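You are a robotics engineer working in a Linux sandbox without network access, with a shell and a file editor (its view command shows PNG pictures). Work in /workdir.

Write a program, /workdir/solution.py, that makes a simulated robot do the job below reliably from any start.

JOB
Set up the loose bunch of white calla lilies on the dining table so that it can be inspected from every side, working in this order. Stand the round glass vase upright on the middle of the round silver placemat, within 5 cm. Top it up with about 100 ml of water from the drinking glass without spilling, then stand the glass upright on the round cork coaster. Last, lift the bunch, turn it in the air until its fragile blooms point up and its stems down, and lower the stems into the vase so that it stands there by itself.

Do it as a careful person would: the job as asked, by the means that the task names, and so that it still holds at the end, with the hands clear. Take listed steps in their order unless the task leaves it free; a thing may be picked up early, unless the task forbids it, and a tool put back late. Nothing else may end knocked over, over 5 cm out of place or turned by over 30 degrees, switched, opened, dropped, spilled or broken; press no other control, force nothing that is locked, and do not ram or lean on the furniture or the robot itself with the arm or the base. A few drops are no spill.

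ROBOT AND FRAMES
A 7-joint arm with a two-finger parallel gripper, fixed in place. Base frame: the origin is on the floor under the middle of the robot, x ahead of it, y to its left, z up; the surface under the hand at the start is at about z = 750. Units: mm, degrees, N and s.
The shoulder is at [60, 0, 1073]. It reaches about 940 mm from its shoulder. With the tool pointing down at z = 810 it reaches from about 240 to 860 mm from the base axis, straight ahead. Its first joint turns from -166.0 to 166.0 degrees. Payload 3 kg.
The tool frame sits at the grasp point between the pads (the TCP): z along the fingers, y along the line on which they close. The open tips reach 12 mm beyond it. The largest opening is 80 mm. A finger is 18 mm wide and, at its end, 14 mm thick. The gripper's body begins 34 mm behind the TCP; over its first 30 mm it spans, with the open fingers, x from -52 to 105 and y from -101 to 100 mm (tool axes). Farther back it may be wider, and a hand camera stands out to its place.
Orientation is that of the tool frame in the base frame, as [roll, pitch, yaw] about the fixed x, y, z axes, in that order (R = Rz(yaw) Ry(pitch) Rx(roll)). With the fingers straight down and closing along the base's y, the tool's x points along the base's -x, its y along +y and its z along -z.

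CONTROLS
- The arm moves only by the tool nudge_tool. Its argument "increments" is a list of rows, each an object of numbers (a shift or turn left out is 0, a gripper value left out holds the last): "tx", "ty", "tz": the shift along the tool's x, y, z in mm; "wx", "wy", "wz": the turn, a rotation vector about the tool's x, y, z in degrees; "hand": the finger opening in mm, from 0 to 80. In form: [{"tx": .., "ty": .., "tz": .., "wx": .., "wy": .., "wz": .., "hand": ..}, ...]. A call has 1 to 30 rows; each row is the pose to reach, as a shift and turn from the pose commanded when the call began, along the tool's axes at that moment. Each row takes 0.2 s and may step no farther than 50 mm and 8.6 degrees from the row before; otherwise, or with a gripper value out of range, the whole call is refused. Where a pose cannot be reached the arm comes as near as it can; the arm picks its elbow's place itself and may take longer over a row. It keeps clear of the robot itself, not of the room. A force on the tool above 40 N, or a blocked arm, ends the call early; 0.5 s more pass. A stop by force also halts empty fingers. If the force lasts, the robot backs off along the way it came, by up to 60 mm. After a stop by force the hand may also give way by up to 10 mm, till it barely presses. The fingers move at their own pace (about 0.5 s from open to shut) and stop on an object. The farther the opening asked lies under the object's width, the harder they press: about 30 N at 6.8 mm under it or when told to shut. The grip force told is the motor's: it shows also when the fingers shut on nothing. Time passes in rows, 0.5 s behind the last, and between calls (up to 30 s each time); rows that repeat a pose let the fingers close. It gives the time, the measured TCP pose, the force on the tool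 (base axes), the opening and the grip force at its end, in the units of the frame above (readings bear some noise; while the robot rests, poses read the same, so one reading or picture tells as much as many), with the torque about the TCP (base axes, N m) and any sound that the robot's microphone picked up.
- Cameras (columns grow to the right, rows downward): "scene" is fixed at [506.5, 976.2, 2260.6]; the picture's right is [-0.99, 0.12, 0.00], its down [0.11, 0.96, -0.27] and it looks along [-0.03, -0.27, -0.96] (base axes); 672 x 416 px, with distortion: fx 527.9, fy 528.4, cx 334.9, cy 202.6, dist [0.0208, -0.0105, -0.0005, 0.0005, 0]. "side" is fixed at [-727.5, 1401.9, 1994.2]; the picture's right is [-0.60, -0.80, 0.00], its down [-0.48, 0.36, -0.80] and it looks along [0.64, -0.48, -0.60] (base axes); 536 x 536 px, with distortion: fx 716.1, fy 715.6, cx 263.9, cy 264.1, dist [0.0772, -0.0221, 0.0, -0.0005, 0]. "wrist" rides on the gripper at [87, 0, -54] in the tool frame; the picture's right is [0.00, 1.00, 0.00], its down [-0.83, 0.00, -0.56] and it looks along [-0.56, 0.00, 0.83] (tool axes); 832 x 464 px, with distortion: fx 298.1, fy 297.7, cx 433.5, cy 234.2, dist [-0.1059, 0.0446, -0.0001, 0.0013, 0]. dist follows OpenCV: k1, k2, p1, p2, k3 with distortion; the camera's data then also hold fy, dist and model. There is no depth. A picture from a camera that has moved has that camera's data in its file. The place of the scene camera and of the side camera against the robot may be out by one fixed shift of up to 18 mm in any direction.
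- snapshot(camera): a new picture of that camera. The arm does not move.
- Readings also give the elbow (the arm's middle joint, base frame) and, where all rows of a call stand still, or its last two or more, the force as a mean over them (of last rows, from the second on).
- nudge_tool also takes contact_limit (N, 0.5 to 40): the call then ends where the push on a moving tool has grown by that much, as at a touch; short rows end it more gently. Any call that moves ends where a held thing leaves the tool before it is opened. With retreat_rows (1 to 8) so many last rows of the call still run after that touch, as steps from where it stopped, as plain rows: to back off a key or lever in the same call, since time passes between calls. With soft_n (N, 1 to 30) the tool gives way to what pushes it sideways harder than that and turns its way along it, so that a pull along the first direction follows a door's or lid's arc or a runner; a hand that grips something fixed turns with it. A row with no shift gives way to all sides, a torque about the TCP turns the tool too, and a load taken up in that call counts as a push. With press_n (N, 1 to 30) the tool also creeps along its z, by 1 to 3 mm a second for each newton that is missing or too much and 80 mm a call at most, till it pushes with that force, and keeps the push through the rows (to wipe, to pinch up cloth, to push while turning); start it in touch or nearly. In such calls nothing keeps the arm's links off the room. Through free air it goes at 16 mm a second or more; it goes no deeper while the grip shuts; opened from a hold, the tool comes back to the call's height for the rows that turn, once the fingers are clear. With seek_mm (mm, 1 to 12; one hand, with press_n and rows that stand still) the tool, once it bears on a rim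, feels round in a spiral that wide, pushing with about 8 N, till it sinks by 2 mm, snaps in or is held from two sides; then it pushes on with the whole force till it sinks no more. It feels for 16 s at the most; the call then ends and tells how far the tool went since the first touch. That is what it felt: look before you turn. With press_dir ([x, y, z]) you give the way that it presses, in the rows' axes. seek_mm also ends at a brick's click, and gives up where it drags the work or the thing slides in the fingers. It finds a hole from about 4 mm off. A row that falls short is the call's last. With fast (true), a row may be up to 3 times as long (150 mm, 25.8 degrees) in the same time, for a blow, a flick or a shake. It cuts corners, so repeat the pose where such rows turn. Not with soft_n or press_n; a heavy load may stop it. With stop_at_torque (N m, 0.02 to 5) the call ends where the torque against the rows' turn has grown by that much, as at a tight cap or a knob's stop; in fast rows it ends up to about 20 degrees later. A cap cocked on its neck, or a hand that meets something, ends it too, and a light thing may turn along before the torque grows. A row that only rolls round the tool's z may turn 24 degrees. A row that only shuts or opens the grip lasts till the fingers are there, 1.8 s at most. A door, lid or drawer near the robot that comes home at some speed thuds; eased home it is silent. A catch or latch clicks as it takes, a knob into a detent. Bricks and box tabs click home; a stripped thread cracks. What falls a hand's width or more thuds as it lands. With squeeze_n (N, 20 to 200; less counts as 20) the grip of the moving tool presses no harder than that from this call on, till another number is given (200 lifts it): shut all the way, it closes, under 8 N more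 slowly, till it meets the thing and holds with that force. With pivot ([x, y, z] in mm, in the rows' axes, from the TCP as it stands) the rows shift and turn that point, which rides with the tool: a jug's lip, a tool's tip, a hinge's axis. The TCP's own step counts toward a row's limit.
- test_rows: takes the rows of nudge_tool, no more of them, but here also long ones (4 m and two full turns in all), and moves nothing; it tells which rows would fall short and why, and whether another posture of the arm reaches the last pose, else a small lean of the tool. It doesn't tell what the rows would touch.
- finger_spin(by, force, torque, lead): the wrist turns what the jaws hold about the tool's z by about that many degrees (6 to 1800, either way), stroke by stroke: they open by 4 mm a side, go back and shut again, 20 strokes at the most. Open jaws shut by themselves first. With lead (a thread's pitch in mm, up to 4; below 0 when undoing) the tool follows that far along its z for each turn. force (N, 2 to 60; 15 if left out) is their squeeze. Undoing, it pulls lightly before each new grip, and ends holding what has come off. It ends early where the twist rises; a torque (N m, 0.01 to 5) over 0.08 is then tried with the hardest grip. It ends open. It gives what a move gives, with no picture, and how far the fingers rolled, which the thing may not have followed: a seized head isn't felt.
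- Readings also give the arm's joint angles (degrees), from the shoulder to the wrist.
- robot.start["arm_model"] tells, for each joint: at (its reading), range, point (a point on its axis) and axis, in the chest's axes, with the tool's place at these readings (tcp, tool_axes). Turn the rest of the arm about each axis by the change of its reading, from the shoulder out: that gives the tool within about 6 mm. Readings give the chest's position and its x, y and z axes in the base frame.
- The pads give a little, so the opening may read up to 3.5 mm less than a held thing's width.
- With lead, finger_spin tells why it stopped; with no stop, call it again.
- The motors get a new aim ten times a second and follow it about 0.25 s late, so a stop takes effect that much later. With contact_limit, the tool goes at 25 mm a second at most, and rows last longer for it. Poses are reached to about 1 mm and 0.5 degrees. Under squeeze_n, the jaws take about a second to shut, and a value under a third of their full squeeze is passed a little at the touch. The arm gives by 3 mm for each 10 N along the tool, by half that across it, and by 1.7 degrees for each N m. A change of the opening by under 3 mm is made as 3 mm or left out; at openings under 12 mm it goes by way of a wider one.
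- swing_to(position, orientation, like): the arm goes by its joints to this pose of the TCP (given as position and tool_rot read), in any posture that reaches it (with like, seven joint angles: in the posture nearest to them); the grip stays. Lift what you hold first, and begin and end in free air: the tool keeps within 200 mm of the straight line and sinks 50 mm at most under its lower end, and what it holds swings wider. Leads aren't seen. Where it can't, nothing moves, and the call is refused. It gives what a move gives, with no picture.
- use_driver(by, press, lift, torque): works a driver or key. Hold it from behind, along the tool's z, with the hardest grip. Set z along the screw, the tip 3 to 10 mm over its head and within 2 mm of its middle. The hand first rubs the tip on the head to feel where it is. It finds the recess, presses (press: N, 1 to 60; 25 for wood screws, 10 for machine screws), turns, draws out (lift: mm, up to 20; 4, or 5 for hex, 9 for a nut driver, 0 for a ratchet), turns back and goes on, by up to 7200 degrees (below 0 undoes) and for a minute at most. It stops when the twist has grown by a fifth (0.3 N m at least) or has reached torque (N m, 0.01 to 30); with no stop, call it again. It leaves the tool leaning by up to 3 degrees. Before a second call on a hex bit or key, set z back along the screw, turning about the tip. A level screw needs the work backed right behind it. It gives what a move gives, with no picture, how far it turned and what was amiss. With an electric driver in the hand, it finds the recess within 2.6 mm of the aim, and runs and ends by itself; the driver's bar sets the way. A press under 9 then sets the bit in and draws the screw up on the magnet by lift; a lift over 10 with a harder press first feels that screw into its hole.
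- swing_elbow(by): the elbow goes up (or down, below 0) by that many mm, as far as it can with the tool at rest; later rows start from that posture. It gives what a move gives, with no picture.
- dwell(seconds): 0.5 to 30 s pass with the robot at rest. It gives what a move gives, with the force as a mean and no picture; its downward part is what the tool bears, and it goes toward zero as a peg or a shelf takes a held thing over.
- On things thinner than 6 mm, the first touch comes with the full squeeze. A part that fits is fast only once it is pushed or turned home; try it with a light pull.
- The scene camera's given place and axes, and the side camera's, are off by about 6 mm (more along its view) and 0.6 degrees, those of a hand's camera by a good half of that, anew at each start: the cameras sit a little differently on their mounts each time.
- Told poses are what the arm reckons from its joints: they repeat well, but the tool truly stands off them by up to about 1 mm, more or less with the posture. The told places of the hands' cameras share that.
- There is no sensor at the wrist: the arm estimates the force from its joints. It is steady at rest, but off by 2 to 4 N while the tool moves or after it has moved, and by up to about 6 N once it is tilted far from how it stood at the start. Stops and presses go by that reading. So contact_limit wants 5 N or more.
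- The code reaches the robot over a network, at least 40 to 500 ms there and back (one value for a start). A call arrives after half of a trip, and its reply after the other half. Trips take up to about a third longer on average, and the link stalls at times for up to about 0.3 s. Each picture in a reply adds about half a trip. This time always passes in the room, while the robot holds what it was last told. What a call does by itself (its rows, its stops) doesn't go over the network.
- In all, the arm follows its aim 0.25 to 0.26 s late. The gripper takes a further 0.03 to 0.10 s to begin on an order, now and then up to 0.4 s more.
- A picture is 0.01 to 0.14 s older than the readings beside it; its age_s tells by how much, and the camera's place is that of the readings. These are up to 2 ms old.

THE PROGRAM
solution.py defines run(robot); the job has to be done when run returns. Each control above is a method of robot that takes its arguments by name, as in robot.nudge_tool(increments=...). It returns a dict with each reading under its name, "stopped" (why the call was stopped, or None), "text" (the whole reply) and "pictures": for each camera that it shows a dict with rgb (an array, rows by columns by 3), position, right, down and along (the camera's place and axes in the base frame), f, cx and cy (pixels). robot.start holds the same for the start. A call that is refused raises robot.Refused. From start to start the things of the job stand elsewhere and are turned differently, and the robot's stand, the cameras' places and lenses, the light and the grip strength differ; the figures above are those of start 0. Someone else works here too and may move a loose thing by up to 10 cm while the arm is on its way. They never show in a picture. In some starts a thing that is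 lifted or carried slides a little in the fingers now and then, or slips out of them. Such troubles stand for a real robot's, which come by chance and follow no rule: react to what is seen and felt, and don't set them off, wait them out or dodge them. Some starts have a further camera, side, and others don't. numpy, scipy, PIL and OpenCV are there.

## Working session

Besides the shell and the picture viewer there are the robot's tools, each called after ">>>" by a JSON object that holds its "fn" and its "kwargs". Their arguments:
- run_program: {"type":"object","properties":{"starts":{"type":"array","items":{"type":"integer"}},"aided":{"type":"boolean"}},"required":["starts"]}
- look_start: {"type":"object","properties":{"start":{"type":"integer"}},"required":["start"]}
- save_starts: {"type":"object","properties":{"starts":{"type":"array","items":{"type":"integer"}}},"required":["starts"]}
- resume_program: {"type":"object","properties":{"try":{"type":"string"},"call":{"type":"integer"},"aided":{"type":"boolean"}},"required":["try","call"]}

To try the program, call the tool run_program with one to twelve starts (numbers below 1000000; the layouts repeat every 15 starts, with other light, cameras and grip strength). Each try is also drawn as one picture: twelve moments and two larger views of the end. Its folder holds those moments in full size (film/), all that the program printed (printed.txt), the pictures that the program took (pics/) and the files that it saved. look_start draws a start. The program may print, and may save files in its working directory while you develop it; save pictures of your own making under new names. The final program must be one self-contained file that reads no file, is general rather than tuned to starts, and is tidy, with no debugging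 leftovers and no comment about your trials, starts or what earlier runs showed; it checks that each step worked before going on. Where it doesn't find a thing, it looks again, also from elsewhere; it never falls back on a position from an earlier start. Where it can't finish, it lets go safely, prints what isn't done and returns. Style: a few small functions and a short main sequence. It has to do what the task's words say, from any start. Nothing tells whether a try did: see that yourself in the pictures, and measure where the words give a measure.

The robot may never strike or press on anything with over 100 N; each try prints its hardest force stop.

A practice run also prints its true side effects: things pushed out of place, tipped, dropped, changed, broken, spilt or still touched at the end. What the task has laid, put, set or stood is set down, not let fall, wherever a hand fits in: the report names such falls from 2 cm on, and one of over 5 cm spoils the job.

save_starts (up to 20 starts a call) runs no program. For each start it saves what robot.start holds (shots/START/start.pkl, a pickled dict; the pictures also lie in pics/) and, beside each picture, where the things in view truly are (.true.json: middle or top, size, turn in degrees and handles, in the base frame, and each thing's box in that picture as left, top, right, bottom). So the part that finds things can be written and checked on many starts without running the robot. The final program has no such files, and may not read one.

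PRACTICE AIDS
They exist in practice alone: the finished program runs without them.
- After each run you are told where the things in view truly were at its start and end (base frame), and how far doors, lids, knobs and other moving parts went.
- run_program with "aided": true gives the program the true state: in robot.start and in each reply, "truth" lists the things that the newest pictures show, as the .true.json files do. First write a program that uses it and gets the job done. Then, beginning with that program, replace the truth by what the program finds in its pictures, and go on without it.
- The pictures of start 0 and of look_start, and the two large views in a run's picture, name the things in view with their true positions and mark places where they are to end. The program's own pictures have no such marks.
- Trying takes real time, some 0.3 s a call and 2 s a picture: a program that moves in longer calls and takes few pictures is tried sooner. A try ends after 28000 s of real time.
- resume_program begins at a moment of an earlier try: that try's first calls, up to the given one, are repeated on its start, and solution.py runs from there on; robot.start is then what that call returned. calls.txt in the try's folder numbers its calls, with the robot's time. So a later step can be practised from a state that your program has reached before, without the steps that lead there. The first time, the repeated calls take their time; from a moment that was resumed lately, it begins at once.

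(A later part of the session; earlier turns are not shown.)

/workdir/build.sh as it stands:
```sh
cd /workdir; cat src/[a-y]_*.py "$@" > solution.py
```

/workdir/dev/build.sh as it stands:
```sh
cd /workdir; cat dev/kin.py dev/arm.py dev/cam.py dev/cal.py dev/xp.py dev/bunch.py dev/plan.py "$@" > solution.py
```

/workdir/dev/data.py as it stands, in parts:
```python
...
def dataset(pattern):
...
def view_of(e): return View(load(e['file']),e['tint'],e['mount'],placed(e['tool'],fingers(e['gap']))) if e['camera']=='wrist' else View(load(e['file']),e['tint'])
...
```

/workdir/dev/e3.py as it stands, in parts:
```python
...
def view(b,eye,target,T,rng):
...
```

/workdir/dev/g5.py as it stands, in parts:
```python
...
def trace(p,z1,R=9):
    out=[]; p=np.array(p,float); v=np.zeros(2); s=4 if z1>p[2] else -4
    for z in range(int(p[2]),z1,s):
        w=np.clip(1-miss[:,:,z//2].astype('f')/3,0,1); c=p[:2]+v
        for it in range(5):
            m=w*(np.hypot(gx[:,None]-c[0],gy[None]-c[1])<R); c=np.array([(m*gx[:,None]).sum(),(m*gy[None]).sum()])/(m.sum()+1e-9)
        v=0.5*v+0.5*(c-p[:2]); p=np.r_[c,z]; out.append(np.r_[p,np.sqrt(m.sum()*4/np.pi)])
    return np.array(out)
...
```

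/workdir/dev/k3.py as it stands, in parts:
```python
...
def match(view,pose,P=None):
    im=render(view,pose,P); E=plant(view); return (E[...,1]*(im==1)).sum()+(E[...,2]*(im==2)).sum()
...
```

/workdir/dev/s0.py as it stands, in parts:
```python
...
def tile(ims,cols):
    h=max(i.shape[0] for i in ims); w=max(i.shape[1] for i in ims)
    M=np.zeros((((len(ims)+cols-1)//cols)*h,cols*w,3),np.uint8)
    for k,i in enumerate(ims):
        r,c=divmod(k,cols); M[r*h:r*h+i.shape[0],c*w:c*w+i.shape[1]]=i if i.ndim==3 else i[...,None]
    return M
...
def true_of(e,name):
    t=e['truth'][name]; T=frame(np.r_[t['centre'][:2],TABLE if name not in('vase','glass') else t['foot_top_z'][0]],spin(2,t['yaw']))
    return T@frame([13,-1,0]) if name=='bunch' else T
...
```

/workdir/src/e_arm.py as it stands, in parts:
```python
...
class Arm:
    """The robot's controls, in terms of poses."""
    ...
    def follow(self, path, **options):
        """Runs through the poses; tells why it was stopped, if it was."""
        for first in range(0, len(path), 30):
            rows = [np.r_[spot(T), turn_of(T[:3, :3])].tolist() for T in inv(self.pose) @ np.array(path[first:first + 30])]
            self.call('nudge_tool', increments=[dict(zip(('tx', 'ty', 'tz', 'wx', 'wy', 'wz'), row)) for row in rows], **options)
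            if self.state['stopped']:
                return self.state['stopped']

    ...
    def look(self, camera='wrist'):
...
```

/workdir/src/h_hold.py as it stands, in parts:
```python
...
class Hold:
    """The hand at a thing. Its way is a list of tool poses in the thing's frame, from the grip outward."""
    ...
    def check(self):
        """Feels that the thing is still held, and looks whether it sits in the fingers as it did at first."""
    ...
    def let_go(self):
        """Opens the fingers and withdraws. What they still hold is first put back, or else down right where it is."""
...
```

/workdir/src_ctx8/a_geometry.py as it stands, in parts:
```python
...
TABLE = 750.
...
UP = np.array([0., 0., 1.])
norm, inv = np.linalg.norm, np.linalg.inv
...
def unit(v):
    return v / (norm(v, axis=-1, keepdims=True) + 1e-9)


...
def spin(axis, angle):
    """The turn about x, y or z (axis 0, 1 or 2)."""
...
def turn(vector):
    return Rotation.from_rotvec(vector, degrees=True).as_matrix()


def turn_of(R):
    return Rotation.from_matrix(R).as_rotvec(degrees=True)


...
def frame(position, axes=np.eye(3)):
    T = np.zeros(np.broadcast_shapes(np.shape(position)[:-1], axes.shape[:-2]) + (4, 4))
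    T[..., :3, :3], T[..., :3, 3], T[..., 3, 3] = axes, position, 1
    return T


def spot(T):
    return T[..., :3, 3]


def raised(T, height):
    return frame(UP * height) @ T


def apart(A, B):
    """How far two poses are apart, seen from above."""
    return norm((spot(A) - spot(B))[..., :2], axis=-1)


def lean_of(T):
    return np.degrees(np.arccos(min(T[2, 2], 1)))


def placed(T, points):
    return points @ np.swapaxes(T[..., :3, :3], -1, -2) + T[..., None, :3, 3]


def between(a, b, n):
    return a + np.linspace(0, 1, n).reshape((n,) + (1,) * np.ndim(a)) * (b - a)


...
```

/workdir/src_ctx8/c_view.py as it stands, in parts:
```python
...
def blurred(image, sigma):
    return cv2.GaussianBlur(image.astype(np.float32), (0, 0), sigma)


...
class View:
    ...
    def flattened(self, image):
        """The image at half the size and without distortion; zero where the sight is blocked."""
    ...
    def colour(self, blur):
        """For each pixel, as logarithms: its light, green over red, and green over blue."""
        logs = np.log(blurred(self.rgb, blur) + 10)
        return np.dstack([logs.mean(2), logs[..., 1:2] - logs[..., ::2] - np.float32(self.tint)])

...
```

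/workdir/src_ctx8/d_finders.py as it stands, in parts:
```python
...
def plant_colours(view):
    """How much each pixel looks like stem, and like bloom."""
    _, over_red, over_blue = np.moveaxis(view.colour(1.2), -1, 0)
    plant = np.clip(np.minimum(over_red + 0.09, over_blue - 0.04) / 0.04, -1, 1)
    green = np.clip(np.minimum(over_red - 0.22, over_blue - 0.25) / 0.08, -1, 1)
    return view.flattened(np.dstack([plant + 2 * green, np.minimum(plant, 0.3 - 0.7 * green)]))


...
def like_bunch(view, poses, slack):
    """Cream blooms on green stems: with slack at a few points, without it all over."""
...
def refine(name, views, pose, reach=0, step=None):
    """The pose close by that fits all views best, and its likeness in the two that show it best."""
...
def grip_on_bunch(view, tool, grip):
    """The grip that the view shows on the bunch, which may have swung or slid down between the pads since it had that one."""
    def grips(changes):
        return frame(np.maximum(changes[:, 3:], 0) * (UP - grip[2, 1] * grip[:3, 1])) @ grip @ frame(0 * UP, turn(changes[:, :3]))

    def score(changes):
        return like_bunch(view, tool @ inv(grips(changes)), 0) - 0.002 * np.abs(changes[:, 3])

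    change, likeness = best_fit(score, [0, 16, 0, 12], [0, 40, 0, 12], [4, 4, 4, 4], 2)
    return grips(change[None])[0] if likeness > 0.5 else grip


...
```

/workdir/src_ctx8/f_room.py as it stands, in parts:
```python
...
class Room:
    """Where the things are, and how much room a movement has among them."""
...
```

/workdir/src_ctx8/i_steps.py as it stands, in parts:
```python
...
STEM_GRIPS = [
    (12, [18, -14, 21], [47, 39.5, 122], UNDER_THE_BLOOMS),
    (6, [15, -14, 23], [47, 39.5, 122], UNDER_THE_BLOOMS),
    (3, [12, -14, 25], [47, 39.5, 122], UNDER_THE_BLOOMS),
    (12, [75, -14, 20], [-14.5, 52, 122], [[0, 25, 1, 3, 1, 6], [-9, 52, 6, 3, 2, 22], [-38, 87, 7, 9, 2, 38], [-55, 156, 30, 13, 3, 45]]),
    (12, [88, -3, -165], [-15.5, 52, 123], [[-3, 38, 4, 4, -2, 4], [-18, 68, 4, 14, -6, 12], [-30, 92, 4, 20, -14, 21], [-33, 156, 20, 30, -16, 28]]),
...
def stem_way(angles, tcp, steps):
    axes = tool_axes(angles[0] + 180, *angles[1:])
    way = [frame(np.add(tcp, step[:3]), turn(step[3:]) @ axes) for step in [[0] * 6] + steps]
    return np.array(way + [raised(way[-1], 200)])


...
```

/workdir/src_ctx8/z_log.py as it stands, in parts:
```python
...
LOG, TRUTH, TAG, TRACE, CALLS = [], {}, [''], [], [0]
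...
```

View /workdir/runs/045_start57/film.png

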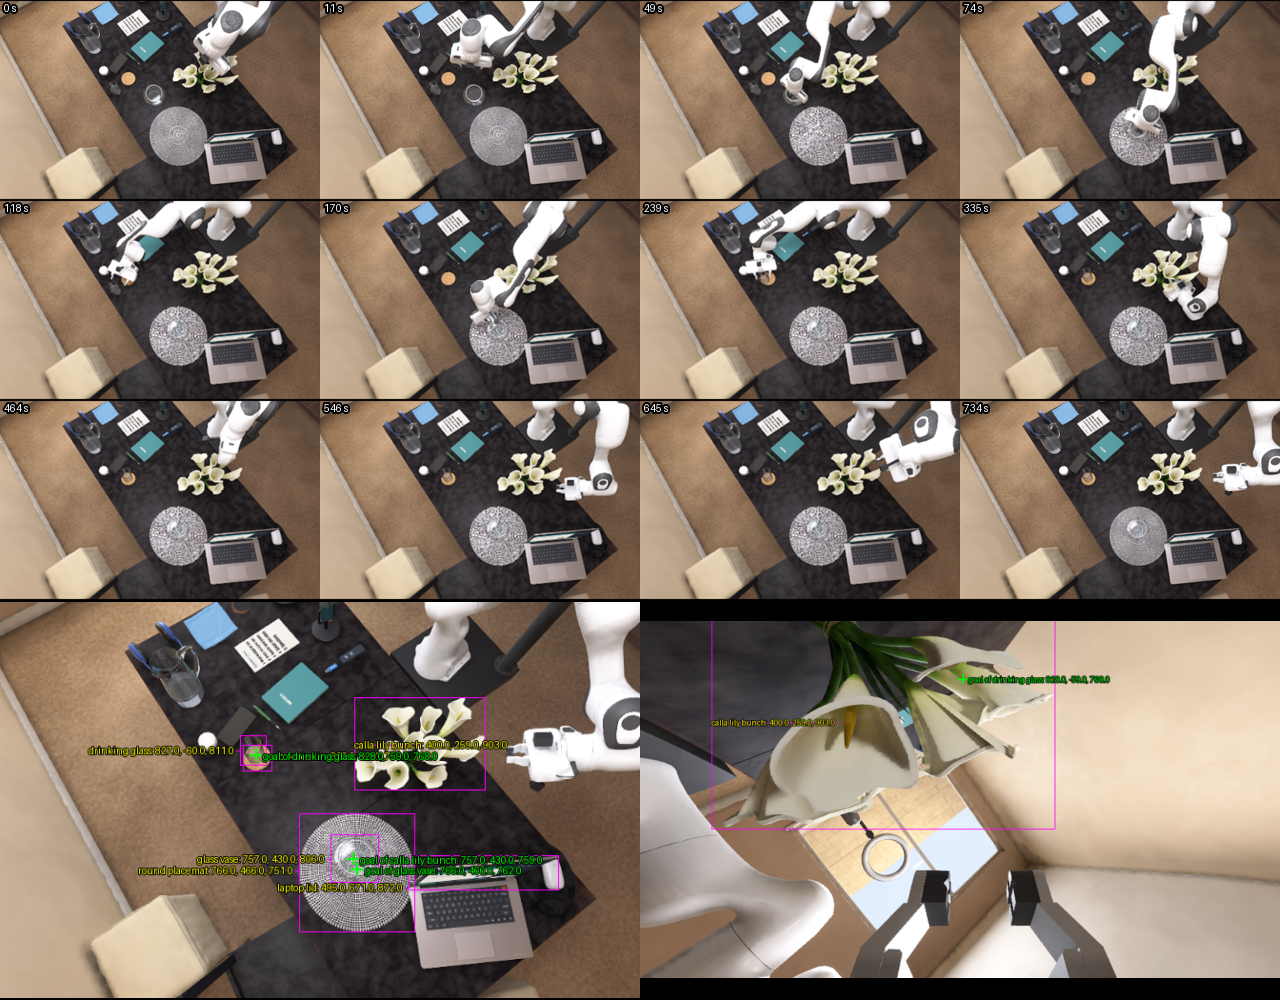

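```bash
cd /workdir && export OMP_NUM_THREADS=1 OPENBLAS_NUM_THREADS=1 && cat > dev/t2.py <<'EOF'
exec(open('/workdir/dev/data.py').read())
L=dataset(sys.argv[1]); ims=[]
for k in map(int,sys.argv[2].split(',')):
    e=L[k-1]; v=view_of(e); c=plant_colours(v)
    ims.append(cv2.resize(v.rgb[...,::-1],c.shape[1::-1]))
    ims.append(np.uint8(np.clip(128+60*c[...,0],0,255))); ims.append(np.uint8(np.clip(128+120*c[...,1],0,255)))
    print(k,e['tint'],e['mount'])
cv2.imwrite('/workdir/pics/tile.png',tile(ims,3))
EOF
python3 dev/t2.py 045_start57 65,66,67,69,104
```

```text
65 [-0.06350621  0.01226953] [-2.3   0.15  0.  ]
66 [-0.06350621  0.01226953] [-2.3   0.15  0.  ]
67 [-0.06350621  0.01226953] [-2.3   0.15  0.  ]
69 [-0.06350621  0.01226953] [-2.3   0.15  0.  ]
104 [-0.06350621  0.01226953] [-2.3   0.15  0.  ]
```

View /workdir/pics/tile.png

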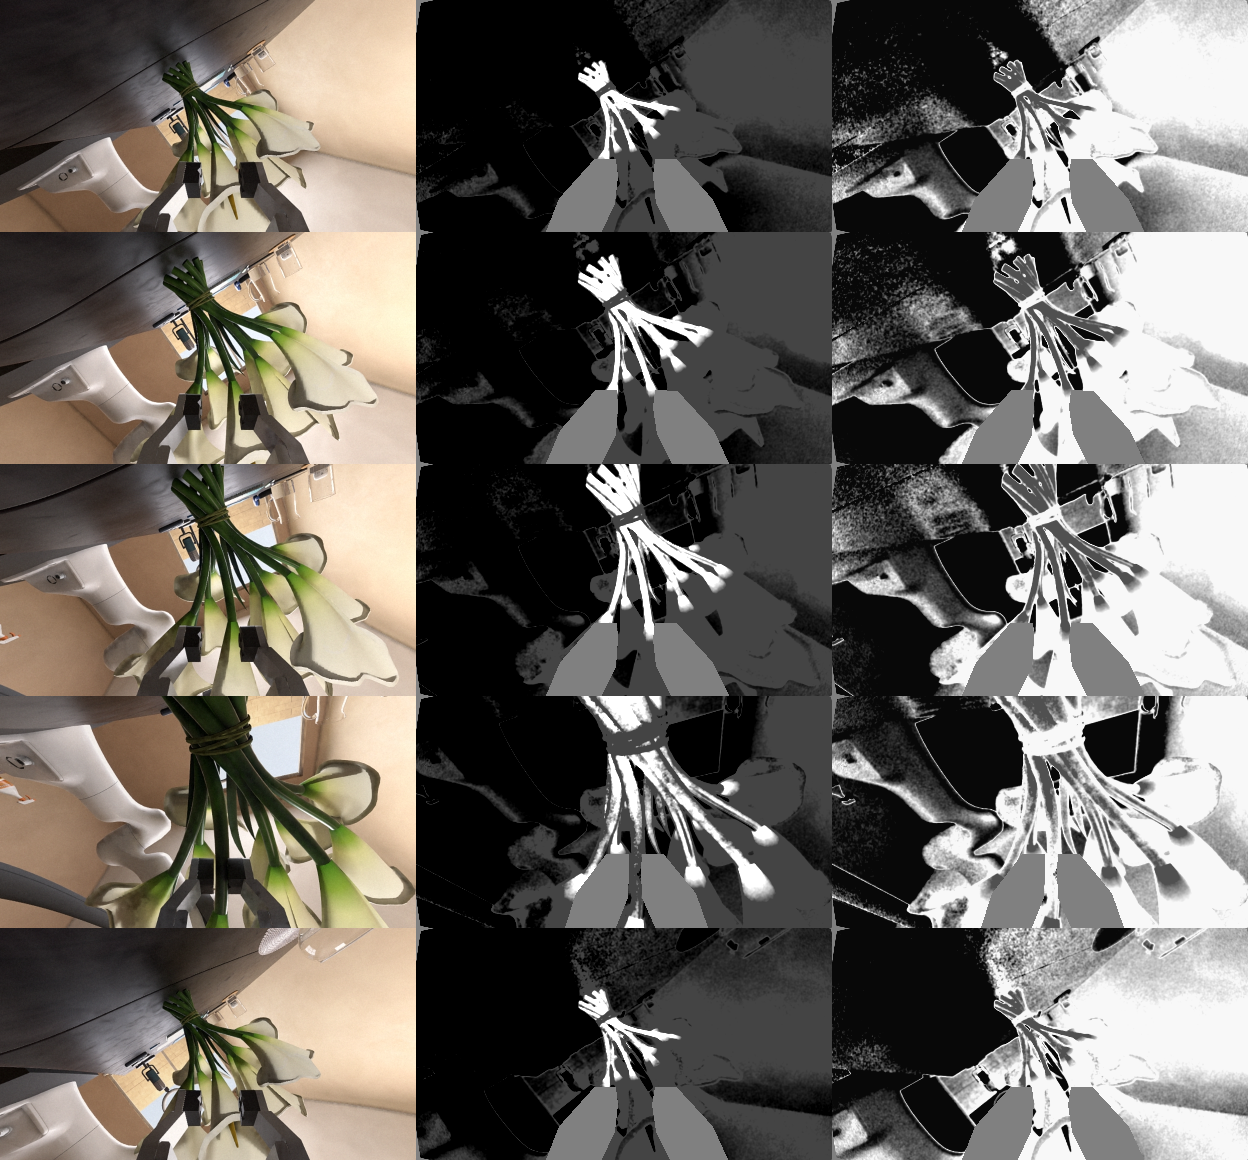

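```bash
cd /workdir && cat /tmp/probe2.py; sed -n 186,212p runs/045_start49/calls.txt | cut -c1-200; cat dev/n5.py; cat runs/045_start52/trace.txt | grep "bunch" | grep -v "refine\|locate" | cut -c1-160
```

```text
def _run(robot):
    warnings.simplefilter('ignore')
    arm = Arm(robot); arm.tints['wrist'] = np.array([-0.09216996192932128, 0.04472104072570801]); arm.mount_errors = [np.array([3.7, 0.75, -3.0])] * 5
    things = dict(mat=frame([516, 484, 750.]), coaster=frame([30, 477, 750.]), vase=frame([511, 450, 752.]), glass=frame([27, 478, 756.]), bunch=frame([299, 842, 750.], spin(2, -90)) @ frame([13, -1, 0]))
    room = Room(np.array([.3, 1, 0]), things); TAG[0] = 'bunch'
    hold = Hold(arm, room, 'bunch', stem_way(*STEM_GRIPS[0][1:]))
    hold.trail = [room['bunch'], raised(room['bunch'], 20), raised(room['bunch'], 78)]
    hold.check()
    hold.let_go()
    first_survey(arm, room)
    for k in range(4):
        try:
            with holding(arm, room, 'bunch', plan_bunch(room)) as hold:
                b = room['bunch']
                hold.carry(raised(b, 20), raised(b, 137), frame([40, -60, 0]) @ raised(b, 137), raised(b, 137), leg_length=110)
        except Trouble as t:
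            print('trouble', t)
        survey(arm, room, 'bunch')
186 272.4 s snapshot
187 275.0 s nudge_tool
188 275.1 s snapshot
189 280.5 s nudge_tool
190 280.7 s snapshot
191 281.8 s nudge_tool
192 281.9 s snapshot
193 286.5 s nudge_tool
194 290.3 s nudge_tool
195 290.4 s snapshot
196 294.6 s nudge_tool
197 294.7 s snapshot
198 298.8 s nudge_tool
199 298.9 s snapshot
200 303.0 s nudge_tool
201 303.1 s snapshot
202 307.3 s nudge_tool
203 307.4 s snapshot
204 311.8 s nudge_tool
205 311.9 s snapshot
206 316.1 s nudge_tool
207 316.2 s snapshot
208 320.4 s nudge_tool
209 320.6 s snapshot
210 323.0 s nudge_tool
211 324.4 s nudge_tool
212 326.1 s nudge_tool
exec(open('/workdir/dev/n4.py').read().rsplit("if __name__",1)[0])
H=holds(); E=[]; W=[]; t=time.time()
for seq in H:
    g0=g=first_grip(seq[0]); errs=[]
    for e in seq:
        v=view_of(e); g=grip_on_bunch(v,e['tool'],g); pose=e['tool']@inv(g); T=e['truth']['bunch']
        errs.append(np.r_[norm(placed(pose,np.array([[-13,1,153]]))[0]-T['centre']),abs(np.degrees(np.arccos(min(1,pose[2,2])))-T['tilt']),norm(spot(g)-spot(g0))])
    E+=errs; W.append('%s:%.0f/%.0f/%.0f'%(seq[0]['run'][1:3]+'_'+seq[0]['run'][9:],*np.max(errs,0)))
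E=np.array(E); print('mean',E.mean(0).round(2),'p95',np.percentile(E,95,0).round(1),'max',E.max(0).round(1),'%.0fs'%(time.time()-t)); print('   ',' '.join(W))
L=dataset('036_start22'); e0=L[91]; G0=WAYS[0]
for run,f,p,gap,c in (('037','272',[340.4, 784.4, 963.5],13.4,[299,821,908]),):
    tool=frame(p,Rotation.from_euler('xyz',[-51.7, -62.2, -19.2],degrees=True).as_matrix())
    v=View(load(f'/workdir/runs/{run}_start22/pics/{f}_wrist.png'),e0['tint'],e0['mount'],placed(tool,fingers(gap)))
    for g in (G0,grip_on_bunch(view_of(L[92]),L[92]['tool'],G0)):
      for _ in range(2):
        g=grip_on_bunch(v,tool,g); pose=tool@inv(g); print(spot(g).round(),np.degrees(np.arccos(pose[2,2])).round(),(placed(pose,np.array([[-13,1,153]]))[0]-c).round(),like_bunch(v,pose[None],0))
   held bunch t 438 call 264 pic 102 [ 47.   39.5 122. ] swing [ 2. -1.  1.] tilt 0.1 low -0 N 39.2
   held bunch t 441 call 266 pic 103 [ 46.7  40.4 124.7] swing [  5.9 -11.1  -0.9] tilt 9.1 low 8 N 38.7
   held bunch t 444 call 268 pic 104 [ 46.7  40.4 124.7] swing [  5.9 -11.1  -0.9] tilt 5.6 low 85 N 39.1
   held bunch t 447 call 270 pic 105 [ 46.5  40.7 125.5] swing [  5.9 -11.1  -0.9] tilt 5.9 low 141 N 39.8
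   held bunch t 451 call 272 pic 106 [ 46.5  40.7 125.5] swing [  5.  -16.    0.5] tilt 10.8 low 139 N 39.1
   held bunch t 454 call 274 pic 107 [ 46.5  40.7 125.5] swing [  5.  -16.    0.5] tilt 9.9 low 145 N 39.2
   held bunch t 458 call 276 pic 108 [ 46.5  40.7 125.5] swing [  5.  -16.    0.5] tilt 10.1 low 145 N 39.6
   held bunch t 462 call 278 pic 109 [ 46.4  41.1 126.4] swing [  5.2 -16.    1.5] tilt 10.2 low 145 N 38.8
   held bunch t 465 call 280 pic 110 [ 46.4  41.1 126.4] swing [  5.2 -16.    1.5] tilt 9.8 low 145 N 39.2
   held bunch t 469 call 282 pic 111 [ 46.4  41.1 126.4] swing [  5.2 -17.    1.5] tilt 10.8 low 144 N 39.0
   held bunch t 472 call 284 pic 112 [ 46.4  41.1 126.4] swing [  5.2 -16.    1.5] tilt 9.9 low 145 N 38.7
   held bunch t 476 call 286 pic 113 [ 46.4  41.1 126.4] swing [  5.2 -16.    1.5] tilt 10.2 low 143 N 38.8
   held bunch t 480 call 288 pic 114 [ 46.4  41.1 126.4] swing [  5.2 -17.    1.5] tilt 11.0 low 85 N 38.6
   held bunch t 484 call 290 pic 115 [ 46.4  41.1 126.4] swing [  5.2 -17.    1.5] tilt 10.9 low 28 N 39.9
STOP bunch 488.3 stopped in row 16: the force on the tool changed by as much as was asked; the commanded po [336. 810. 891.] [2.4, -0.6, 2.3]
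   held bunch t 492 call 293 pic 116 [ 46.4  41.1 126.4] swing [ 6.2 -9.   1. ] tilt 1.9 low 1 N 39.1
bunch put_down t 492.3 az -90 off [5.5 7.5 2.4] [-2.1, 3.6, 4.5]
   held bunch t 602 call 357 pic 133 [ 46.7  41.  124.8] swing [-3. -1. -1.] tilt 2.1 low 0 N 38.3
   held bunch t 606 call 359 pic 134 [ 46.   42.6 130.3] swing [-12.1  12.   -4.6] tilt 10.5 low 5 N 38.8
   held bunch t 614 call 362 pic 135 [ 46.   42.6 130.3] swing [-12.2   8.8  -2.9] tilt 2.0 low -0 N 39.3
bunch put_down t 613.9 az -86 off [ 3.8 12.2  1.7] [-2.8, -0.2, 6.0]
   held bunch t 670 call 395 pic 145 [ 46.9  40.7 123.9] swing [-3. -2. -1.] tilt 2.8 low 1 N 39.0
   held bunch t 673 call 397 pic 146 [ 46.9  40.7 123.9] swing [-3. -2. -1.] tilt 0.2 low 20 N 39.6
   held bunch t 676 call 399 pic 147 [ 46.9  40.7 123.9] swing [-3. -2. -1.] tilt 0.3 low 79 N 39.4
   held bunch t 679 call 401 pic 148 [ 46.9  40.7 123.9] swing [-3. -1. -1.] tilt 0.7 low 136 N 38.7
   held bunch t 683 call 403 pic 149 [ 46.9  40.7 123.9] swing [-3. -1.  0.] tilt 1.1 low 137 N 38.5
   held bunch t 686 call 405 pic 150 [ 46.9  40.7 123.9] swing [-3. -1. -1.] tilt 1.2 low 138 N 39.2
   held bunch t 690 call 407 pic 151 [ 46.9  40.7 123.9] swing [-3. -1. -1.] tilt 0.2 low 138 N 38.9
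   held bunch t 694 call 409 pic 152 [ 46.8  41.  124.8] swing [-3. -1.  0.] tilt 1.0 low 139 N 39.3
   held bunch t 698 call 411 pic 153 [ 46.8  41.  124.8] swing [-3. -1.  0.] tilt 0.2 low 139 N 38.8
   held bunch t 700 call 413 pic 154 [ 46.8  41.  124.8] swing [-3. -2. -0.] tilt 1.0 low 107 N 38.5
   held bunch t 703 call 415 pic 155 [ 46.8  41.  124.8] swing [-3. -1.  0.] tilt 0.9 low 73 N 39.0
   held bunch t 706 call 417 pic 156 [ 46.8  41.  124.8] swing [-4. -2.  0.] tilt 1.2 low 42 N 39.6
bunch put_down t 710.7 az -75 off [ 0.6 -0.6  0.6] [1.4, -0.4, 5.8]
```

```bash
cd /workdir && cat dev/slips.py; for r in runs/03[5-9]_* runs_old/* runs/04*; do python3 - "$r" <<'EOF'
import sys,re,os
r=sys.argv[1]
if os.path.exists(r+'/trace.txt'):
    seqs=[];cur=[]
    for l in open(r+'/trace.txt'):
        if l.startswith('travel') and cur: seqs.append(cur);cur=[]
        m=re.match(r'\s+held bunch t (\d+).*?\[(.*?)\] swing \[(.*?)\] tilt (\S+) low (\S+)',l)
        if m:
            z=float(m[2].split()[2]); s=[float(x) for x in m[3].split()]
            cur.append((z,sum(x*x for x in s)**.5,m[5]))
    if cur: seqs.append(cur)
    if any(max(x[0] for x in s)-s[0][0]>2.9 or max(x[1] for x in s)>10 for s in seqs):
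        for s in seqs: print(os.path.basename(r),' '.join('%.0f/%.0f@%s'%(x[0]-122,x[1],x[2]) for x in s[:14]))
EOF
done
```

```text
import sys,re,glob
for f in sorted(sum([glob.glob('/workdir/runs/'+p+'/trace.txt') for p in sys.argv[1:]],[])):
    out=[]; last=None
    for l in open(f):
        m=re.match(r'\s+held (\w+) t (\d+) call (\d+) pic (\d+) \[(.*?)\] swing \[(.*?)\] tilt ([\d.]+) low (\S+) N (\S+)(.*)',l)
        if m:
            v=[float(x) for x in m[5].split()+m[6].split()]
            if not last or last[0]!=m[1]: out.append('\n  %s t%s N%.0f:'%(m[1],m[2],float(m[9]))); last=m[1],v
            elif max(abs(a-b) for a,b in zip(v,last[1]))>3.2:
                out.append('[t%s p%s x%.0f z%.0f sw%.0f tilt%.0f low%s%s]'%(m[2],m[4],v[0],v[2],v[4],float(m[7]),m[8],re.sub(r'\s+',' ',m[10]).replace('| true','|').replace('.','').replace('[ ','[') if 'v' in sys.argv else '')); last=m[1],v
        elif re.match('STOP|MOVED',l): out.append(re.sub(r'stopped in.*po ','',re.sub(r'\s+',' ',l))[:90])
        elif 'put_down' in l: out.append('down '+re.sub(r'\s+',' ',re.search(r'off (\[.*?\])',l)[1]))
        elif 'in vase' in l: out.append(l.split(']')[-1].strip())
    print(f.split('/')[3],' '.join(out))
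035_start17 0/5@1 0/9@16 0/9@80 0/10@139 0/10@141 0/10@141 0/9@142 0/10@143 0/10@105 0/10@72 0/9@33
036_start22 0/2@-1 0/13@10
036_start23 0/4@-0 0/2@20 0/4@78 0/4@138 0/2@138 0/9@131 0/8@142 0/9@140 0/11@140 0/11@108 0/12@71 0/13@35
036_start27 1/2@-0
036_start27 0/2@-1 0/2@20 0/2@79 0/2@137 0/1@139 0/12@140 0/11@138 0/7@138 0/7@102 0/11@72 0/9@31
039_start22 18/52@59 19/51@43 19/51@48 19/41@12 21/31@6 21/24@6 21/19@4
040_start22 18/52@59 19/51@43 19/51@48 19/40@12 20/30@8 20/25@6 20/19@4
041_start22 18/52@59 19/50@44 19/50@47 19/40@10 20/30@6 20/23@6 20/19@4
042_start22 21/56@76 21/56@48 21/57@52 21/45@23 21/35@15 21/22@5 21/9@-4
043_start22 0/5@-2 0/4@22 16/60@74 16/59@47 16/59@53 17/43@18 17/35@12
044_start22 21/56@76 21/57@49 21/56@51 21/45@23 21/35@15 21/22@5 21/9@-4
044_start22 3/4@1 3/4@19 3/4@79 3/9@130 3/9@140 3/9@140 3/9@140 3/9@140 3/8@82 3/9@21
044_start22 2/3@1 10/17@5 10/16@2 11/15@2
045_start49 0/5@-1 0/5@22 8/45@66 8/45@43 9/45@45 9/45@20 9/45@21 9/45@20 9/41@18 9/32@13 9/25@7 9/16@1 9/9@-3
045_start52 0/2@-0 3/13@8 3/13@85 4/13@141 4/17@139 4/17@145 4/17@145 4/17@145 4/17@145 4/18@144 4/17@145 4/17@143 4/18@85 4/18@28
045_start52 3/3@0 8/18@5 8/15@-0
045_start52 2/4@1 2/4@20 2/4@79 2/3@136 2/3@137 2/3@138 2/3@138 3/3@139 3/3@139 3/4@107 3/3@73 3/4@42
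045_start57 3/1@-1 4/4@16 4/5@78 4/5@138 5/4@138 6/5@137 6/5@139 6/6@136 6/6@81 6/6@21
045_start57 4/0@-3 4/0@19 4/0@78 4/24@127 4/24@89 4/24@32 4/24@-4 4/16@-1 4/14@-3
```

```bash
cd /workdir && export OMP_NUM_THREADS=1 OPENBLAS_NUM_THREADS=1 && python3 - <<'EOF'
exec(open('/workdir/dev/data.py').read())
L=dataset('045_start49'); print(L[70]['tint'],L[70]['mount'])
EOF
cat > /tmp/probe3.py <<'EOF'


def stand_up(self):
    for _ in range(8):
        tool, pose = self.arm.pose, self.pose
        if lean_of(pose) < 4:
            break
        axis = unit(np.cross(pose[:3, 2], UP))
        edge = spot(pose) + 25 * np.cross(pose[:3, 2], axis)
        arc = edge + turn(between(0 * axis, min(lean_of(pose), 12) * axis, 16)) @ (spot(tool) - edge)
        self.arm.follow(frame(arc, tool[:3, :3]), press_n=PRESS, press_dir=(-tool[2, :3]).tolist(), **EXTRA)
        self.check()
        print('lean %.0f' % lean_of(self.pose), TRUTH['bunch']['tilt'], 'foot', spot(self.pose).round(), 'grip', spot(self.grip).round(), 'F', self.arm.state['force'], self.arm.gap, self.arm.state['grip_force'])
Hold.stand_up = stand_up

def _run(robot):
    warnings.simplefilter('ignore')
    arm = Arm(robot); arm.tints['wrist'] = TINT; arm.mount_errors = [MOUNT] * 5
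    things = dict(mat=frame([516, 484, 750.]), coaster=frame([33, 465, 750.]), vase=frame([511, 450, 752.]), glass=frame([33, 465, 756.]), bunch=frame([299, 842, 750.], spin(2, -90)) @ frame([13, -1, 0]))
    room = Room(np.array([.3, 1, 0]), things); TAG[0] = 'bunch'
    hold = Hold(arm, room, 'bunch', stem_way(*STEM_GRIPS[0][1:]))
    hold.trail = [room['bunch'], raised(room['bunch'], 20)]
    hold.check(); hold.check()
    hold.let_go()
    arm.look('scene')
EOF
```

```text
[-0.00513848 -0.02073225] [-1.85  0.9  -3.5 ]
```

```bash
cd /workdir && cat >> /tmp/probe3.py <<'EOF'
TINT, MOUNT = np.array([-0.00513848, -0.02073225]), np.array([-1.85, 0.9, -3.5])
EOF
echo "PRESS, EXTRA = 15, {}" > /tmp/par.py; sh build.sh src/z_log.py /tmp/probe3.py /tmp/par.py
```

```text
(no output)
```

>>> {"fn": "resume_program", "kwargs": {"try": "045_start49", "call": 191, "aided": true}}

```text
start 49: the program ran to its end; ended at 320 s after 20 calls; force stops 0; side effects: none; picture: runs/046_start49/film.png
truly, at the start (base frame, mm): glass vase middle [210.0, 500.0, 805.0], turned -90.0 degrees; round placemat middle [516.0, 484.0, 751.0], turned -90.0 degrees; drinking glass middle [199.0, 349.0, 805.0], turned -82.0 degrees; cork coaster middle [33.0, 465.0, 753.0], turned -82.0 degrees; calla lily bunch middle [299.0, 842.0, 903.0], turned -90.0 degrees; glass vase top [210.0, 500.0, 757.0], turned -90.0 degrees
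truly, at the end (base frame, mm): glass vase middle [533.0, 416.0, 806.0], turned -101.0 degrees; round placemat middle [516.0, 484.0, 751.0], turned -90.0 degrees; drinking glass middle [34.0, 465.0, 811.0], turned -81.0 degrees; cork coaster middle [33.0, 465.0, 753.0], turned -82.0 degrees; calla lily bunch middle [297.0, 839.0, 903.0], turned -81.0 degrees; glass vase top [533.0, 416.0, 759.0], turned -101.0 degrees
truly, parts that move: dial turns from 0 (shut) to 355 (open) degrees: 0 at the start, 0 to 0 on the way, 0 at the end; escape key slides from 0 (shut) to 2 (open) mm: -0 at the start, -0 to -0 on the way, -0 at the end; grave key slides from 0 (shut) to 2 (open) mm: -0 at the start, -0 to -0 on the way, -0 at the end; dim key slides from 0 (shut) to 2 (open) mm: -0 at the start, -0 to -0 on the way, -0 at the end; 1 key slides from 0 (shut) to 2 (open) mm: -0 at the start, -0 to -0 on the way, -0 at the end; tab key slides from 0 (shut) to 2 (open) mm: -0 at the start, -0 to -0 on the way, -0 at the end; bright key slides from 0 (shut) to 2 (open) mm: -0 at the start, -0 to -0 on the way, -0 at the end; 2 key slides from 0 (shut) to 2 (open) mm: -0 at the start, -0 to -0 on the way, -0 at the end
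lean 29 27 foot [305. 821. 766.] grip [ 46.  42. 130.] F [-2.2, 1.9, 10.3] 10.5 33.4
lean 18 16 foot [304. 817. 759.] grip [ 46.  42. 130.] F [-3.9, 0.4, 9.0] 10.3 33.0
lean 7 5 foot [304. 815. 751.] grip [ 46.  42. 130.] F [-2.4, -1.8, 9.7] 10.3 33.3
lean 2 1 foot [308. 814. 746.] grip [ 46.  42. 130.] F [-4.0, 0.9, 12.0] 10.2 33.4
MOVED vase [ 13. -16.   0.] in bunch t 308.8 tcp [371. 744. 862.] from [516.0, 448.0, 806.0] yaw -119.0 -118.0 pic 7
MOVED vase [  4. -16.   0.] in bunch t 310.4 tcp [378. 701. 864.] from [529.0, 432.0, 806.0] yaw -118.0 -101.0 pic 7
water [] slip {'bunch': '8mm 11°'} pics 8
```

```bash
cd /workdir && export OMP_NUM_THREADS=1 OPENBLAS_NUM_THREADS=1 && cat dev/n4.py | head -30; cat > dev/t3.py <<'EOF'
exec(open('/workdir/dev/data.py').read())
LAY={0:(399,842,-90),3:(399,842,-90),11:(399,842,-90),1:(349,892,-90),2:(299,842,-90),4:(299,842,-90),7:(299,842,-90),6:(349,842,-90),8:(349,842,-90),9:(349,842,-90),13:(349,842,-90),14:(249,842,-90),5:(842,-249,180),10:(842,-249,180),12:(408,249,0)}
def approaches(pattern='035_* 036_* 043_* 045_*'):
    L=dataset(pattern); out=[]
    for r in sorted({e['run'] for e in L}):
        E=[e for e in L if e['run']==r]; x,y,yaw=LAY[int(r.split('start')[1])%15]
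        k=[i for i,e in enumerate(E) if e['tag']=='bunch']
        if not k: continue
        seq=[]
        for e in E[k[0]:]:
            if not 24<e['gap']<28: break
            seq.append(e)
        if seq: out.append((r,frame([x,y,TABLE],spin(2,yaw))@frame([13,-1,0]),seq,E[k[0]-2:k[0]]))
        if r=='045_start57': out.append((r+'b',frame([400,259,TABLE],spin(2,18))@frame([13,-1,0]),E[102:104],E[100:102]))
    return out
def evaluate(A,verbose=True):
    single=[];final=[];W=[];S=[]
    for r,T,seq,before in A:
        views=[view_of(e) for e in before]; pose,s0=refine('bunch',views,T); w=0
        for e in seq:
            v=view_of(e); p,s=refine('bunch',[v],pose); single.append([apart(p,pose),s]); w=max(w,apart(p,pose))
            views=views[-2:]+[v]; pose,_=refine('bunch',views,p)
        stem=np.array([[47,40,122.]]) if r[9:11] not in('27','42','57') else np.array([[-15,52,123.]])
        d=(placed(pose,stem)-placed(T,stem))[0]; final.append([norm(d),abs(turn_of(pose[:3,:3]@T[:3,:3].T)[2]),s0]); W.append('%s:%.0f/%.0f'%(r[9:],w,norm(d)))
    single,final=np.array(single),np.array(final)
    print('single jump',np.percentile(single[:,0],[50,90,100]).round(1),'like',np.percentile(single[:,1],[0,10,50]).round(2),'final',np.percentile(final[:,0],[50,90,100]).round(1),'yaw',np.percentile(final[:,1],[50,90,100]).round(1),'above',np.percentile(final[:,2],[0,50]).round(2))
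    if verbose: print('   ',' '.join(W))
def variant(f):
    global plant_colours
    @lru_cache(12)
    def plant_colours(view):
        _, over_red, over_blue = np.moveaxis(view.colour(1.2), -1, 0)
        plant = np.clip(np.minimum(over_red + 0.09, over_blue - 0.04) / 0.04, -1, 1)
        green = np.clip(np.minimum(over_red - 0.22, over_blue - 0.25) / 0.08, -1, 1)
        return f(view, view.flattened(np.dstack([plant + 2 * green, np.minimum(plant, 0.3 - 0.7 * green)])))
def highpass(sigma,k=1):
    def f(view,c):
        c=c.copy(); seen=c[...,1]!=0
        m=blurred(c[...,1],sigma)/(blurred(seen,sigma)+1e-6)
        c[...,1]-=k*seen*np.maximum(m,0); return c
    return f
def level(w):
    def f(view,c):
        c=c.copy(); h,wd=c.shape[:2]
        xy=(np.dstack(np.meshgrid(np.arange(wd)*2,np.arange(h)*2))-view.centre)/view.focus
        up=(np.dstack([xy,np.ones((h,wd))])@view.pose[2,:3])>-0.15
        c[...,1]*=np.where(up,w,1); return c
    return f
VAR={'now':lambda v,c:c,'hp15':highpass(15),'hp30':highpass(30),'lev.3':level(.3),'lev0':level(0)}
if __name__=='__main__':
    A=approaches(); print(len(A))
    for k in sys.argv[1:]:
        variant(VAR[k]); t=time.time(); print(k,end=' '); evaluate(A); print('%.0fs'%(time.time()-t))
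EOF
python3 -c "
exec(open('/workdir/dev/data.py').read()); dataset('045_*')"; (python3 dev/t3.py now hp15 hp30 > /tmp/a.txt &) ; python3 dev/t3.py lev.3 lev0; sleep 45; cat /tmp/a.txt
```

```text
exec(open('/workdir/dev/data.py').read())
def holds():
    out=[]
    for f in sorted(glob.glob('/workdir/runs/03[2569]_*/log.pkl')+glob.glob('/workdir/runs/04*/log.pkl')):
        run=f.split('/')[3]; L=dataset(run); seq=[]
        for k,e in enumerate(L):
            e['k']=k+1
            if e['tag']=='bunch' and e['camera']=='wrist' and 7<e['gap']<16 and 'bunch' in e['truth']: seq.append(e)
            elif seq:
                if len(seq)>1: out.append(seq)
                seq=[]
    return out
WAYS=[stem_way(*g[1:])[0] for g in STEM_GRIPS]
def first_grip(e):
    g=inv(true_of(e,'bunch'))@e['tool']
    return min(WAYS,key=lambda w: norm(turn_of(w[:3,:3].T@g[:3,:3])))
def finger_mask(view,tool,gap):
    m=np.ones((232,416),np.uint8)
    for s in (1,-1):
        for P in (box((-10,10),(0,15),(-8,13)),np.vstack([box((-10,10),(0,15),(-8,-7)),box((-13,13),(9,29),(-40,-22))])):
            P=(P+[0,gap/2,0])*[1,s,1]
            cv2.fillConvexPoly(m,cv2.convexHull(np.int32(8*view.flat(placed(tool,P)))),0,shift=3)
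    return m
def colours(view,tool,gap,thr=0.09,full=False,ws=2,soft=0.04):
    _,over_red,over_blue=np.moveaxis(view.colour(1.2),-1,0)
    plant=np.clip(np.minimum(over_red+thr,over_blue-0.04)/soft,-1,1)
    green=np.clip(np.minimum(over_red-0.22,over_blue-0.25)/0.08,-1,1)
    im=np.dstack([plant+ws*green,np.minimum(plant,0.3-0.7*green)])
    if not full: return view.flattened(im)
    view.on_wrist=False; c=view.flattened(im)*finger_mask(view,tool,gap)[...,None]; view.on_wrist=True
35
lev.3 single jump [ 1.9  4.2 10.5] like [0.42 0.56 0.67] final [1.9 3.7 4.9] yaw [0.  0.9 1.4] above [0.32 0.73]
    11:2/2 15:7/1 17:4/1 18:2/1 19:3/1 21:2/2 3:3/1 9:2/1 18:3/0 22:2/2 23:2/4 25:4/3 27:7/4 42:5/3 22:3/2 27:3/4 29:4/2 31:4/2 32:2/1 35:5/2 43:4/2 44:2/1 45:5/1 46:4/1 47:2/2 48:3/2 49:3/2 50:4/2 51:3/4 52:6/2 53:2/2 54:2/2 55:3/1 57:11/5 57b:7/1
49s
lev0 single jump [ 2.1  4.4 12.8] like [0.56 0.7  1.04] final [2.  3.5 4.9] yaw [0.5 0.8 1.4] above [0.32 0.73]
    11:2/2 15:7/1 17:4/1 18:2/1 19:5/1 21:2/2 3:4/1 9:2/1 18:3/0 22:2/2 23:2/3 25:4/3 27:10/4 42:7/2 22:3/2 27:3/4 29:5/3 31:4/2 32:3/1 35:5/3 43:5/2 44:2/1 45:4/2 46:4/1 47:2/2 48:3/2 49:3/2 50:4/2 51:3/5 52:6/2 53:3/3 54:2/2 55:3/1 57:13/5 57b:9/1
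49s
```

```bash
sleep 20; cat /tmp/a.txt
```

```text
35
now single jump [ 2.1  4.2 19. ] like [0.56 0.7  0.93] final [1.6 4.5 6.4] yaw [0.5 1.2 1.9] above [0.32 0.73]
    11:3/2 15:7/1 17:4/1 18:3/1 19:4/1 21:2/2 3:3/0 9:2/2 18:3/0 22:3/2 23:2/3 25:4/4 27:16/6 42:17/1 22:3/2 27:4/6 29:4/2 31:4/2 32:2/2 35:5/2 43:5/1 44:2/1 45:5/1 46:3/1 47:3/2 48:2/2 49:3/2 50:4/1 51:2/5 52:6/2 53:3/2 54:2/2 55:2/1 57:17/6 57b:19/1
49s
hp15 single jump [1.9 3.8 9. ] like [0.27 0.36 0.48] final [1.2 4.  6. ] yaw [0.5 0.9 1.4] above [0.17 0.36]
    11:2/1 15:7/1 17:3/1 18:2/1 19:4/1 21:3/1 3:2/1 9:2/2 18:3/0 22:3/1 23:2/3 25:3/4 27:6/4 42:4/3 22:3/1 27:2/4 29:5/1 31:4/2 32:3/1 35:4/1 43:4/1 44:2/1 45:5/1 46:3/0 47:3/2 48:4/1 49:3/2 50:4/1 51:2/5 52:7/2 53:3/2 54:2/2 55:3/1 57:9/6 57b:3/1
49s
hp30 single jump [2.1 3.8 9. ] like [0.36 0.46 0.64] final [1.2 4.  5.2] yaw [0.5 0.9 1.4] above [0.27 0.53]
    11:3/1 15:6/1 17:4/1 18:4/1 19:3/2 21:3/1 3:3/1 9:2/1 18:3/0 22:2/1 23:2/3 25:4/4 27:6/4 42:4/2 22:3/1 27:2/4 29:4/1 31:4/2 32:3/1 35:4/1 43:5/1 44:2/1 45:5/1 46:4/0 47:3/2 48:2/1 49:3/2 50:4/1 51:2/5 52:6/2 53:2/2 54:2/2 55:3/1 57:9/5 57b:3/1
53s
```

```bash
cd /workdir && export OMP_NUM_THREADS=1 OPENBLAS_NUM_THREADS=1 && cat > dev/t4.py <<'EOF'
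exec(open('/workdir/dev/t3.py').read().rsplit("if __name__",1)[0])
def up_of(view,c):
    h,wd=c.shape[:2]
    xy=(np.dstack(np.meshgrid(np.arange(wd)*2,np.arange(h)*2))-view.centre)/view.focus
    return (np.dstack([xy,np.ones((h,wd))])@view.pose[2,:3])>-0.15
def hpup(view,c):
    c=c.copy(); c[...,1]-=up_of(view,c)*(c[...,1]!=0)*np.maximum(blurred(c[...,1],30),0); return c
def hpk(k):
    def f(view,c):
        c=c.copy(); c[...,1]-=k*(c[...,1]!=0)*np.maximum(blurred(c[...,1],30),0); return c
    return f
def hpsq(view,c):
    c=c.copy(); c[...,1]-=(c[...,1]!=0)*np.maximum(blurred(c[...,1],30),0)**2; return c
VAR.update(hpup=hpup,hpsq=hpsq)
WAYS=[stem_way(*g[1:])[0] for g in STEM_GRIPS]
def holds():
    out=[]
    for f in sorted(glob.glob('/workdir/runs/03[56]_*/log.pkl')+glob.glob('/workdir/runs/043*/log.pkl')):
        run=f.split('/')[3]; L=dataset(run); seq=[]
        for k,e in enumerate(L):
            if e['tag']=='bunch' and e['camera']=='wrist' and 7<e['gap']<16 and 'bunch' in e['truth']: seq.append(e)
            elif seq:
                if len(seq)>1: out.append(seq)
                seq=[]
    return out
def first_grip(e):
    g=inv(true_of(e,'bunch'))@e['tool']
    return min(WAYS,key=lambda w: norm(turn_of(w[:3,:3].T@g[:3,:3])))
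def in_hand(H):
    E=[];W=[]
    for seq in H:
        g0=g=first_grip(seq[0]); errs=[]
        for e in seq[:7]:
            v=view_of(e); g=grip_on_bunch(v,e['tool'],g); pose=e['tool']@inv(g); T=e['truth']['bunch']
            errs.append(np.r_[norm(placed(pose,np.array([[-13,1,153]]))[0]-T['centre']),abs(np.degrees(np.arccos(min(1,pose[2,2])))-T['tilt']),norm(spot(g)-spot(g0)),like_bunch(v,pose[None],0)[0]])
        E+=errs; W.append('%s:%.0f/%.0f/%.0f'%(seq[0]['run'][9:],*np.max(errs,0)[:3]))
    E=np.array(E); print('mean',E.mean(0).round(2),'p95',np.percentile(E,95,0).round(1),'max',E.max(0).round(1),'minlike',np.sort(E[:,3])[:5].round(2)); print('   ',' '.join(W))
H=holds(); A=approaches()
exec(open('/workdir/src/d_finders.py').read().replace('likeness > 0.5 else grip','likeness > 0.3 else grip'))
for k in sys.argv[1:]:
    variant(VAR[k]); print(k,end=' '); in_hand(H)
    if k in('hpup','hpsq'): evaluate(A)
EOF
(python3 dev/t4.py now hp30 hpsq > /tmp/a.txt 2>&1 &) ; timeout 560 python3 dev/t4.py lev0 lev.3 hpup; sleep 10; cat /tmp/a.txt
```

```text
lev0 mean [2.53 1.11 0.86 1.27] p95 [5.5 2.1 2.9 1.5] max [ 7.2 12.1 28.8  1.6] minlike [0.51 0.53 0.54 0.58 0.59]
    11:3/1/0 15:4/1/0 17:3/1/0 18:3/1/0 19:3/2/0 21:2/2/0 3:3/2/0 9:2/2/0 18:3/2/0 22:6/2/6 23:5/2/0 25:4/2/0 27:5/2/0 42:4/3/3 22:7/12/29 27:6/2/0 29:3/1/0 31:3/2/0 32:3/1/0 35:2/2/0 43:2/2/0 44:2/2/0
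lev.3 mean [2.48 0.7  0.71 0.63] p95 [5.2 1.7 2.9 0.7] max [ 6.5  2.4 17.8  0.7] minlike [0.38 0.38 0.39 0.4  0.41]
    11:3/1/0 15:4/1/0 17:3/1/0 18:3/1/0 19:3/2/0 21:3/1/0 3:2/1/0 9:2/1/0 18:3/2/0 22:5/2/6 23:5/2/0 25:4/1/0 27:6/2/0 42:4/2/3 22:5/2/18 27:6/1/0 29:4/1/0 31:2/2/0 32:3/1/0 35:3/2/0 43:2/2/0 44:1/1/0
hpup mean [2.28 0.66 0.74 0.63] p95 [5.2 1.6 2.9 0.7] max [ 6.4  2.4 17.7  0.8] minlike [0.38 0.39 0.4  0.41 0.42]
    11:3/2/0 15:4/1/0 17:2/0/0 18:3/1/0 19:2/1/0 21:3/1/0 3:2/1/0 9:1/1/0 18:3/2/0 22:3/1/7 23:5/2/0 25:4/1/0 27:5/2/0 42:4/2/3 22:5/1/18 27:6/2/0 29:5/1/0 31:3/2/0 32:2/1/0 35:3/1/0 43:3/1/0 44:1/1/0
single jump [1.9 3.8 7.1] like [0.44 0.55 0.72] final [1.2 4.  5.2] yaw [0.5 0.9 1.4] above [0.32 0.73]
    11:3/1 15:7/1 17:4/1 18:4/1 19:3/2 21:1/1 3:3/1 9:2/2 18:3/0 22:2/1 23:2/3 25:4/4 27:4/4 42:5/2 22:3/1 27:3/4 29:4/1 31:4/2 32:3/1 35:5/1 43:5/1 44:2/1 45:5/1 46:4/0 47:3/2 48:4/1 49:3/2 50:4/1 51:2/5 52:6/2 53:3/2 54:2/2 55:3/1 57:6/5 57b:3/1
now mean [2.32 0.75 0.76 1.04] p95 [5.2 1.8 2.9 1.1] max [ 6.4  3.1 17.5  1.2] minlike [0.69 0.69 0.71 0.71 0.71]
    11:2/2/0 15:4/1/0 17:2/0/0 18:3/1/0 19:2/1/0 21:3/2/0 3:2/2/1 9:1/1/0 18:3/2/0 22:3/2/7 23:4/1/0 25:5/1/1 27:6/2/0 42:4/2/3 22:4/2/18 27:6/3/0 29:4/2/0 31:3/1/0 32:2/1/0 35:3/2/0 43:3/1/0 44:1/1/0
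hp30 mean [2.32 0.71 0.72 0.56] p95 [5.2 1.7 2.9 0.7] max [ 6.4  3.5 18.2  0.7] minlike [0.27 0.31 0.33 0.33 0.36]
    11:3/1/0 15:4/1/0 17:2/0/0 18:3/1/0 19:3/1/0 21:2/1/0 3:2/1/0 9:1/1/0 18:3/2/0 22:6/1/6 23:5/2/0 25:4/1/0 27:5/2/0 42:4/2/3 22:5/1/18 27:6/4/0 29:3/1/0 31:3/2/0 32:2/1/0 35:3/2/0 43:3/1/0 44:1/1/0
hpsq mean [2.24 0.68 0.72 0.71] p95 [5.1 1.5 2.9 0.8] max [ 6.4  2.8 18.4  0.9] minlike [0.37 0.41 0.41 0.43 0.46]
    11:3/2/0 15:4/1/0 17:2/0/0 18:3/1/0 19:2/1/0 21:3/1/0 3:2/1/0 9:1/1/0 18:3/2/0 22:5/1/6 23:5/2/0 25:4/1/0 27:5/2/0 42:4/2/3 22:5/2/18 27:6/3/0 29:5/1/0 31:2/1/0 32:2/1/0 35:3/1/0 43:3/1/0 44:1/1/0
single jump [2.1 4.  7.5] like [0.52 0.6  0.75] final [1.6 4.  5.2] yaw [0.5 0.9 1.4] above [0.31 0.65]
    11:3/2 15:7/1 17:3/1 18:4/1 19:3/1 21:3/1 3:3/1 9:2/2 18:3/0 22:3/1 23:2/3 25:4/4 27:4/4 42:5/2 22:3/2 27:3/4 29:4/2 31:4/2 32:2/1 35:4/2 43:5/1 44:2/1 45:5/1 46:4/0 47:3/2 48:2/1 49:4/2 50:4/1 51:2/5 52:6/2 53:3/2 54:2/2 55:2/1 57:8/5 57b:3/1
```

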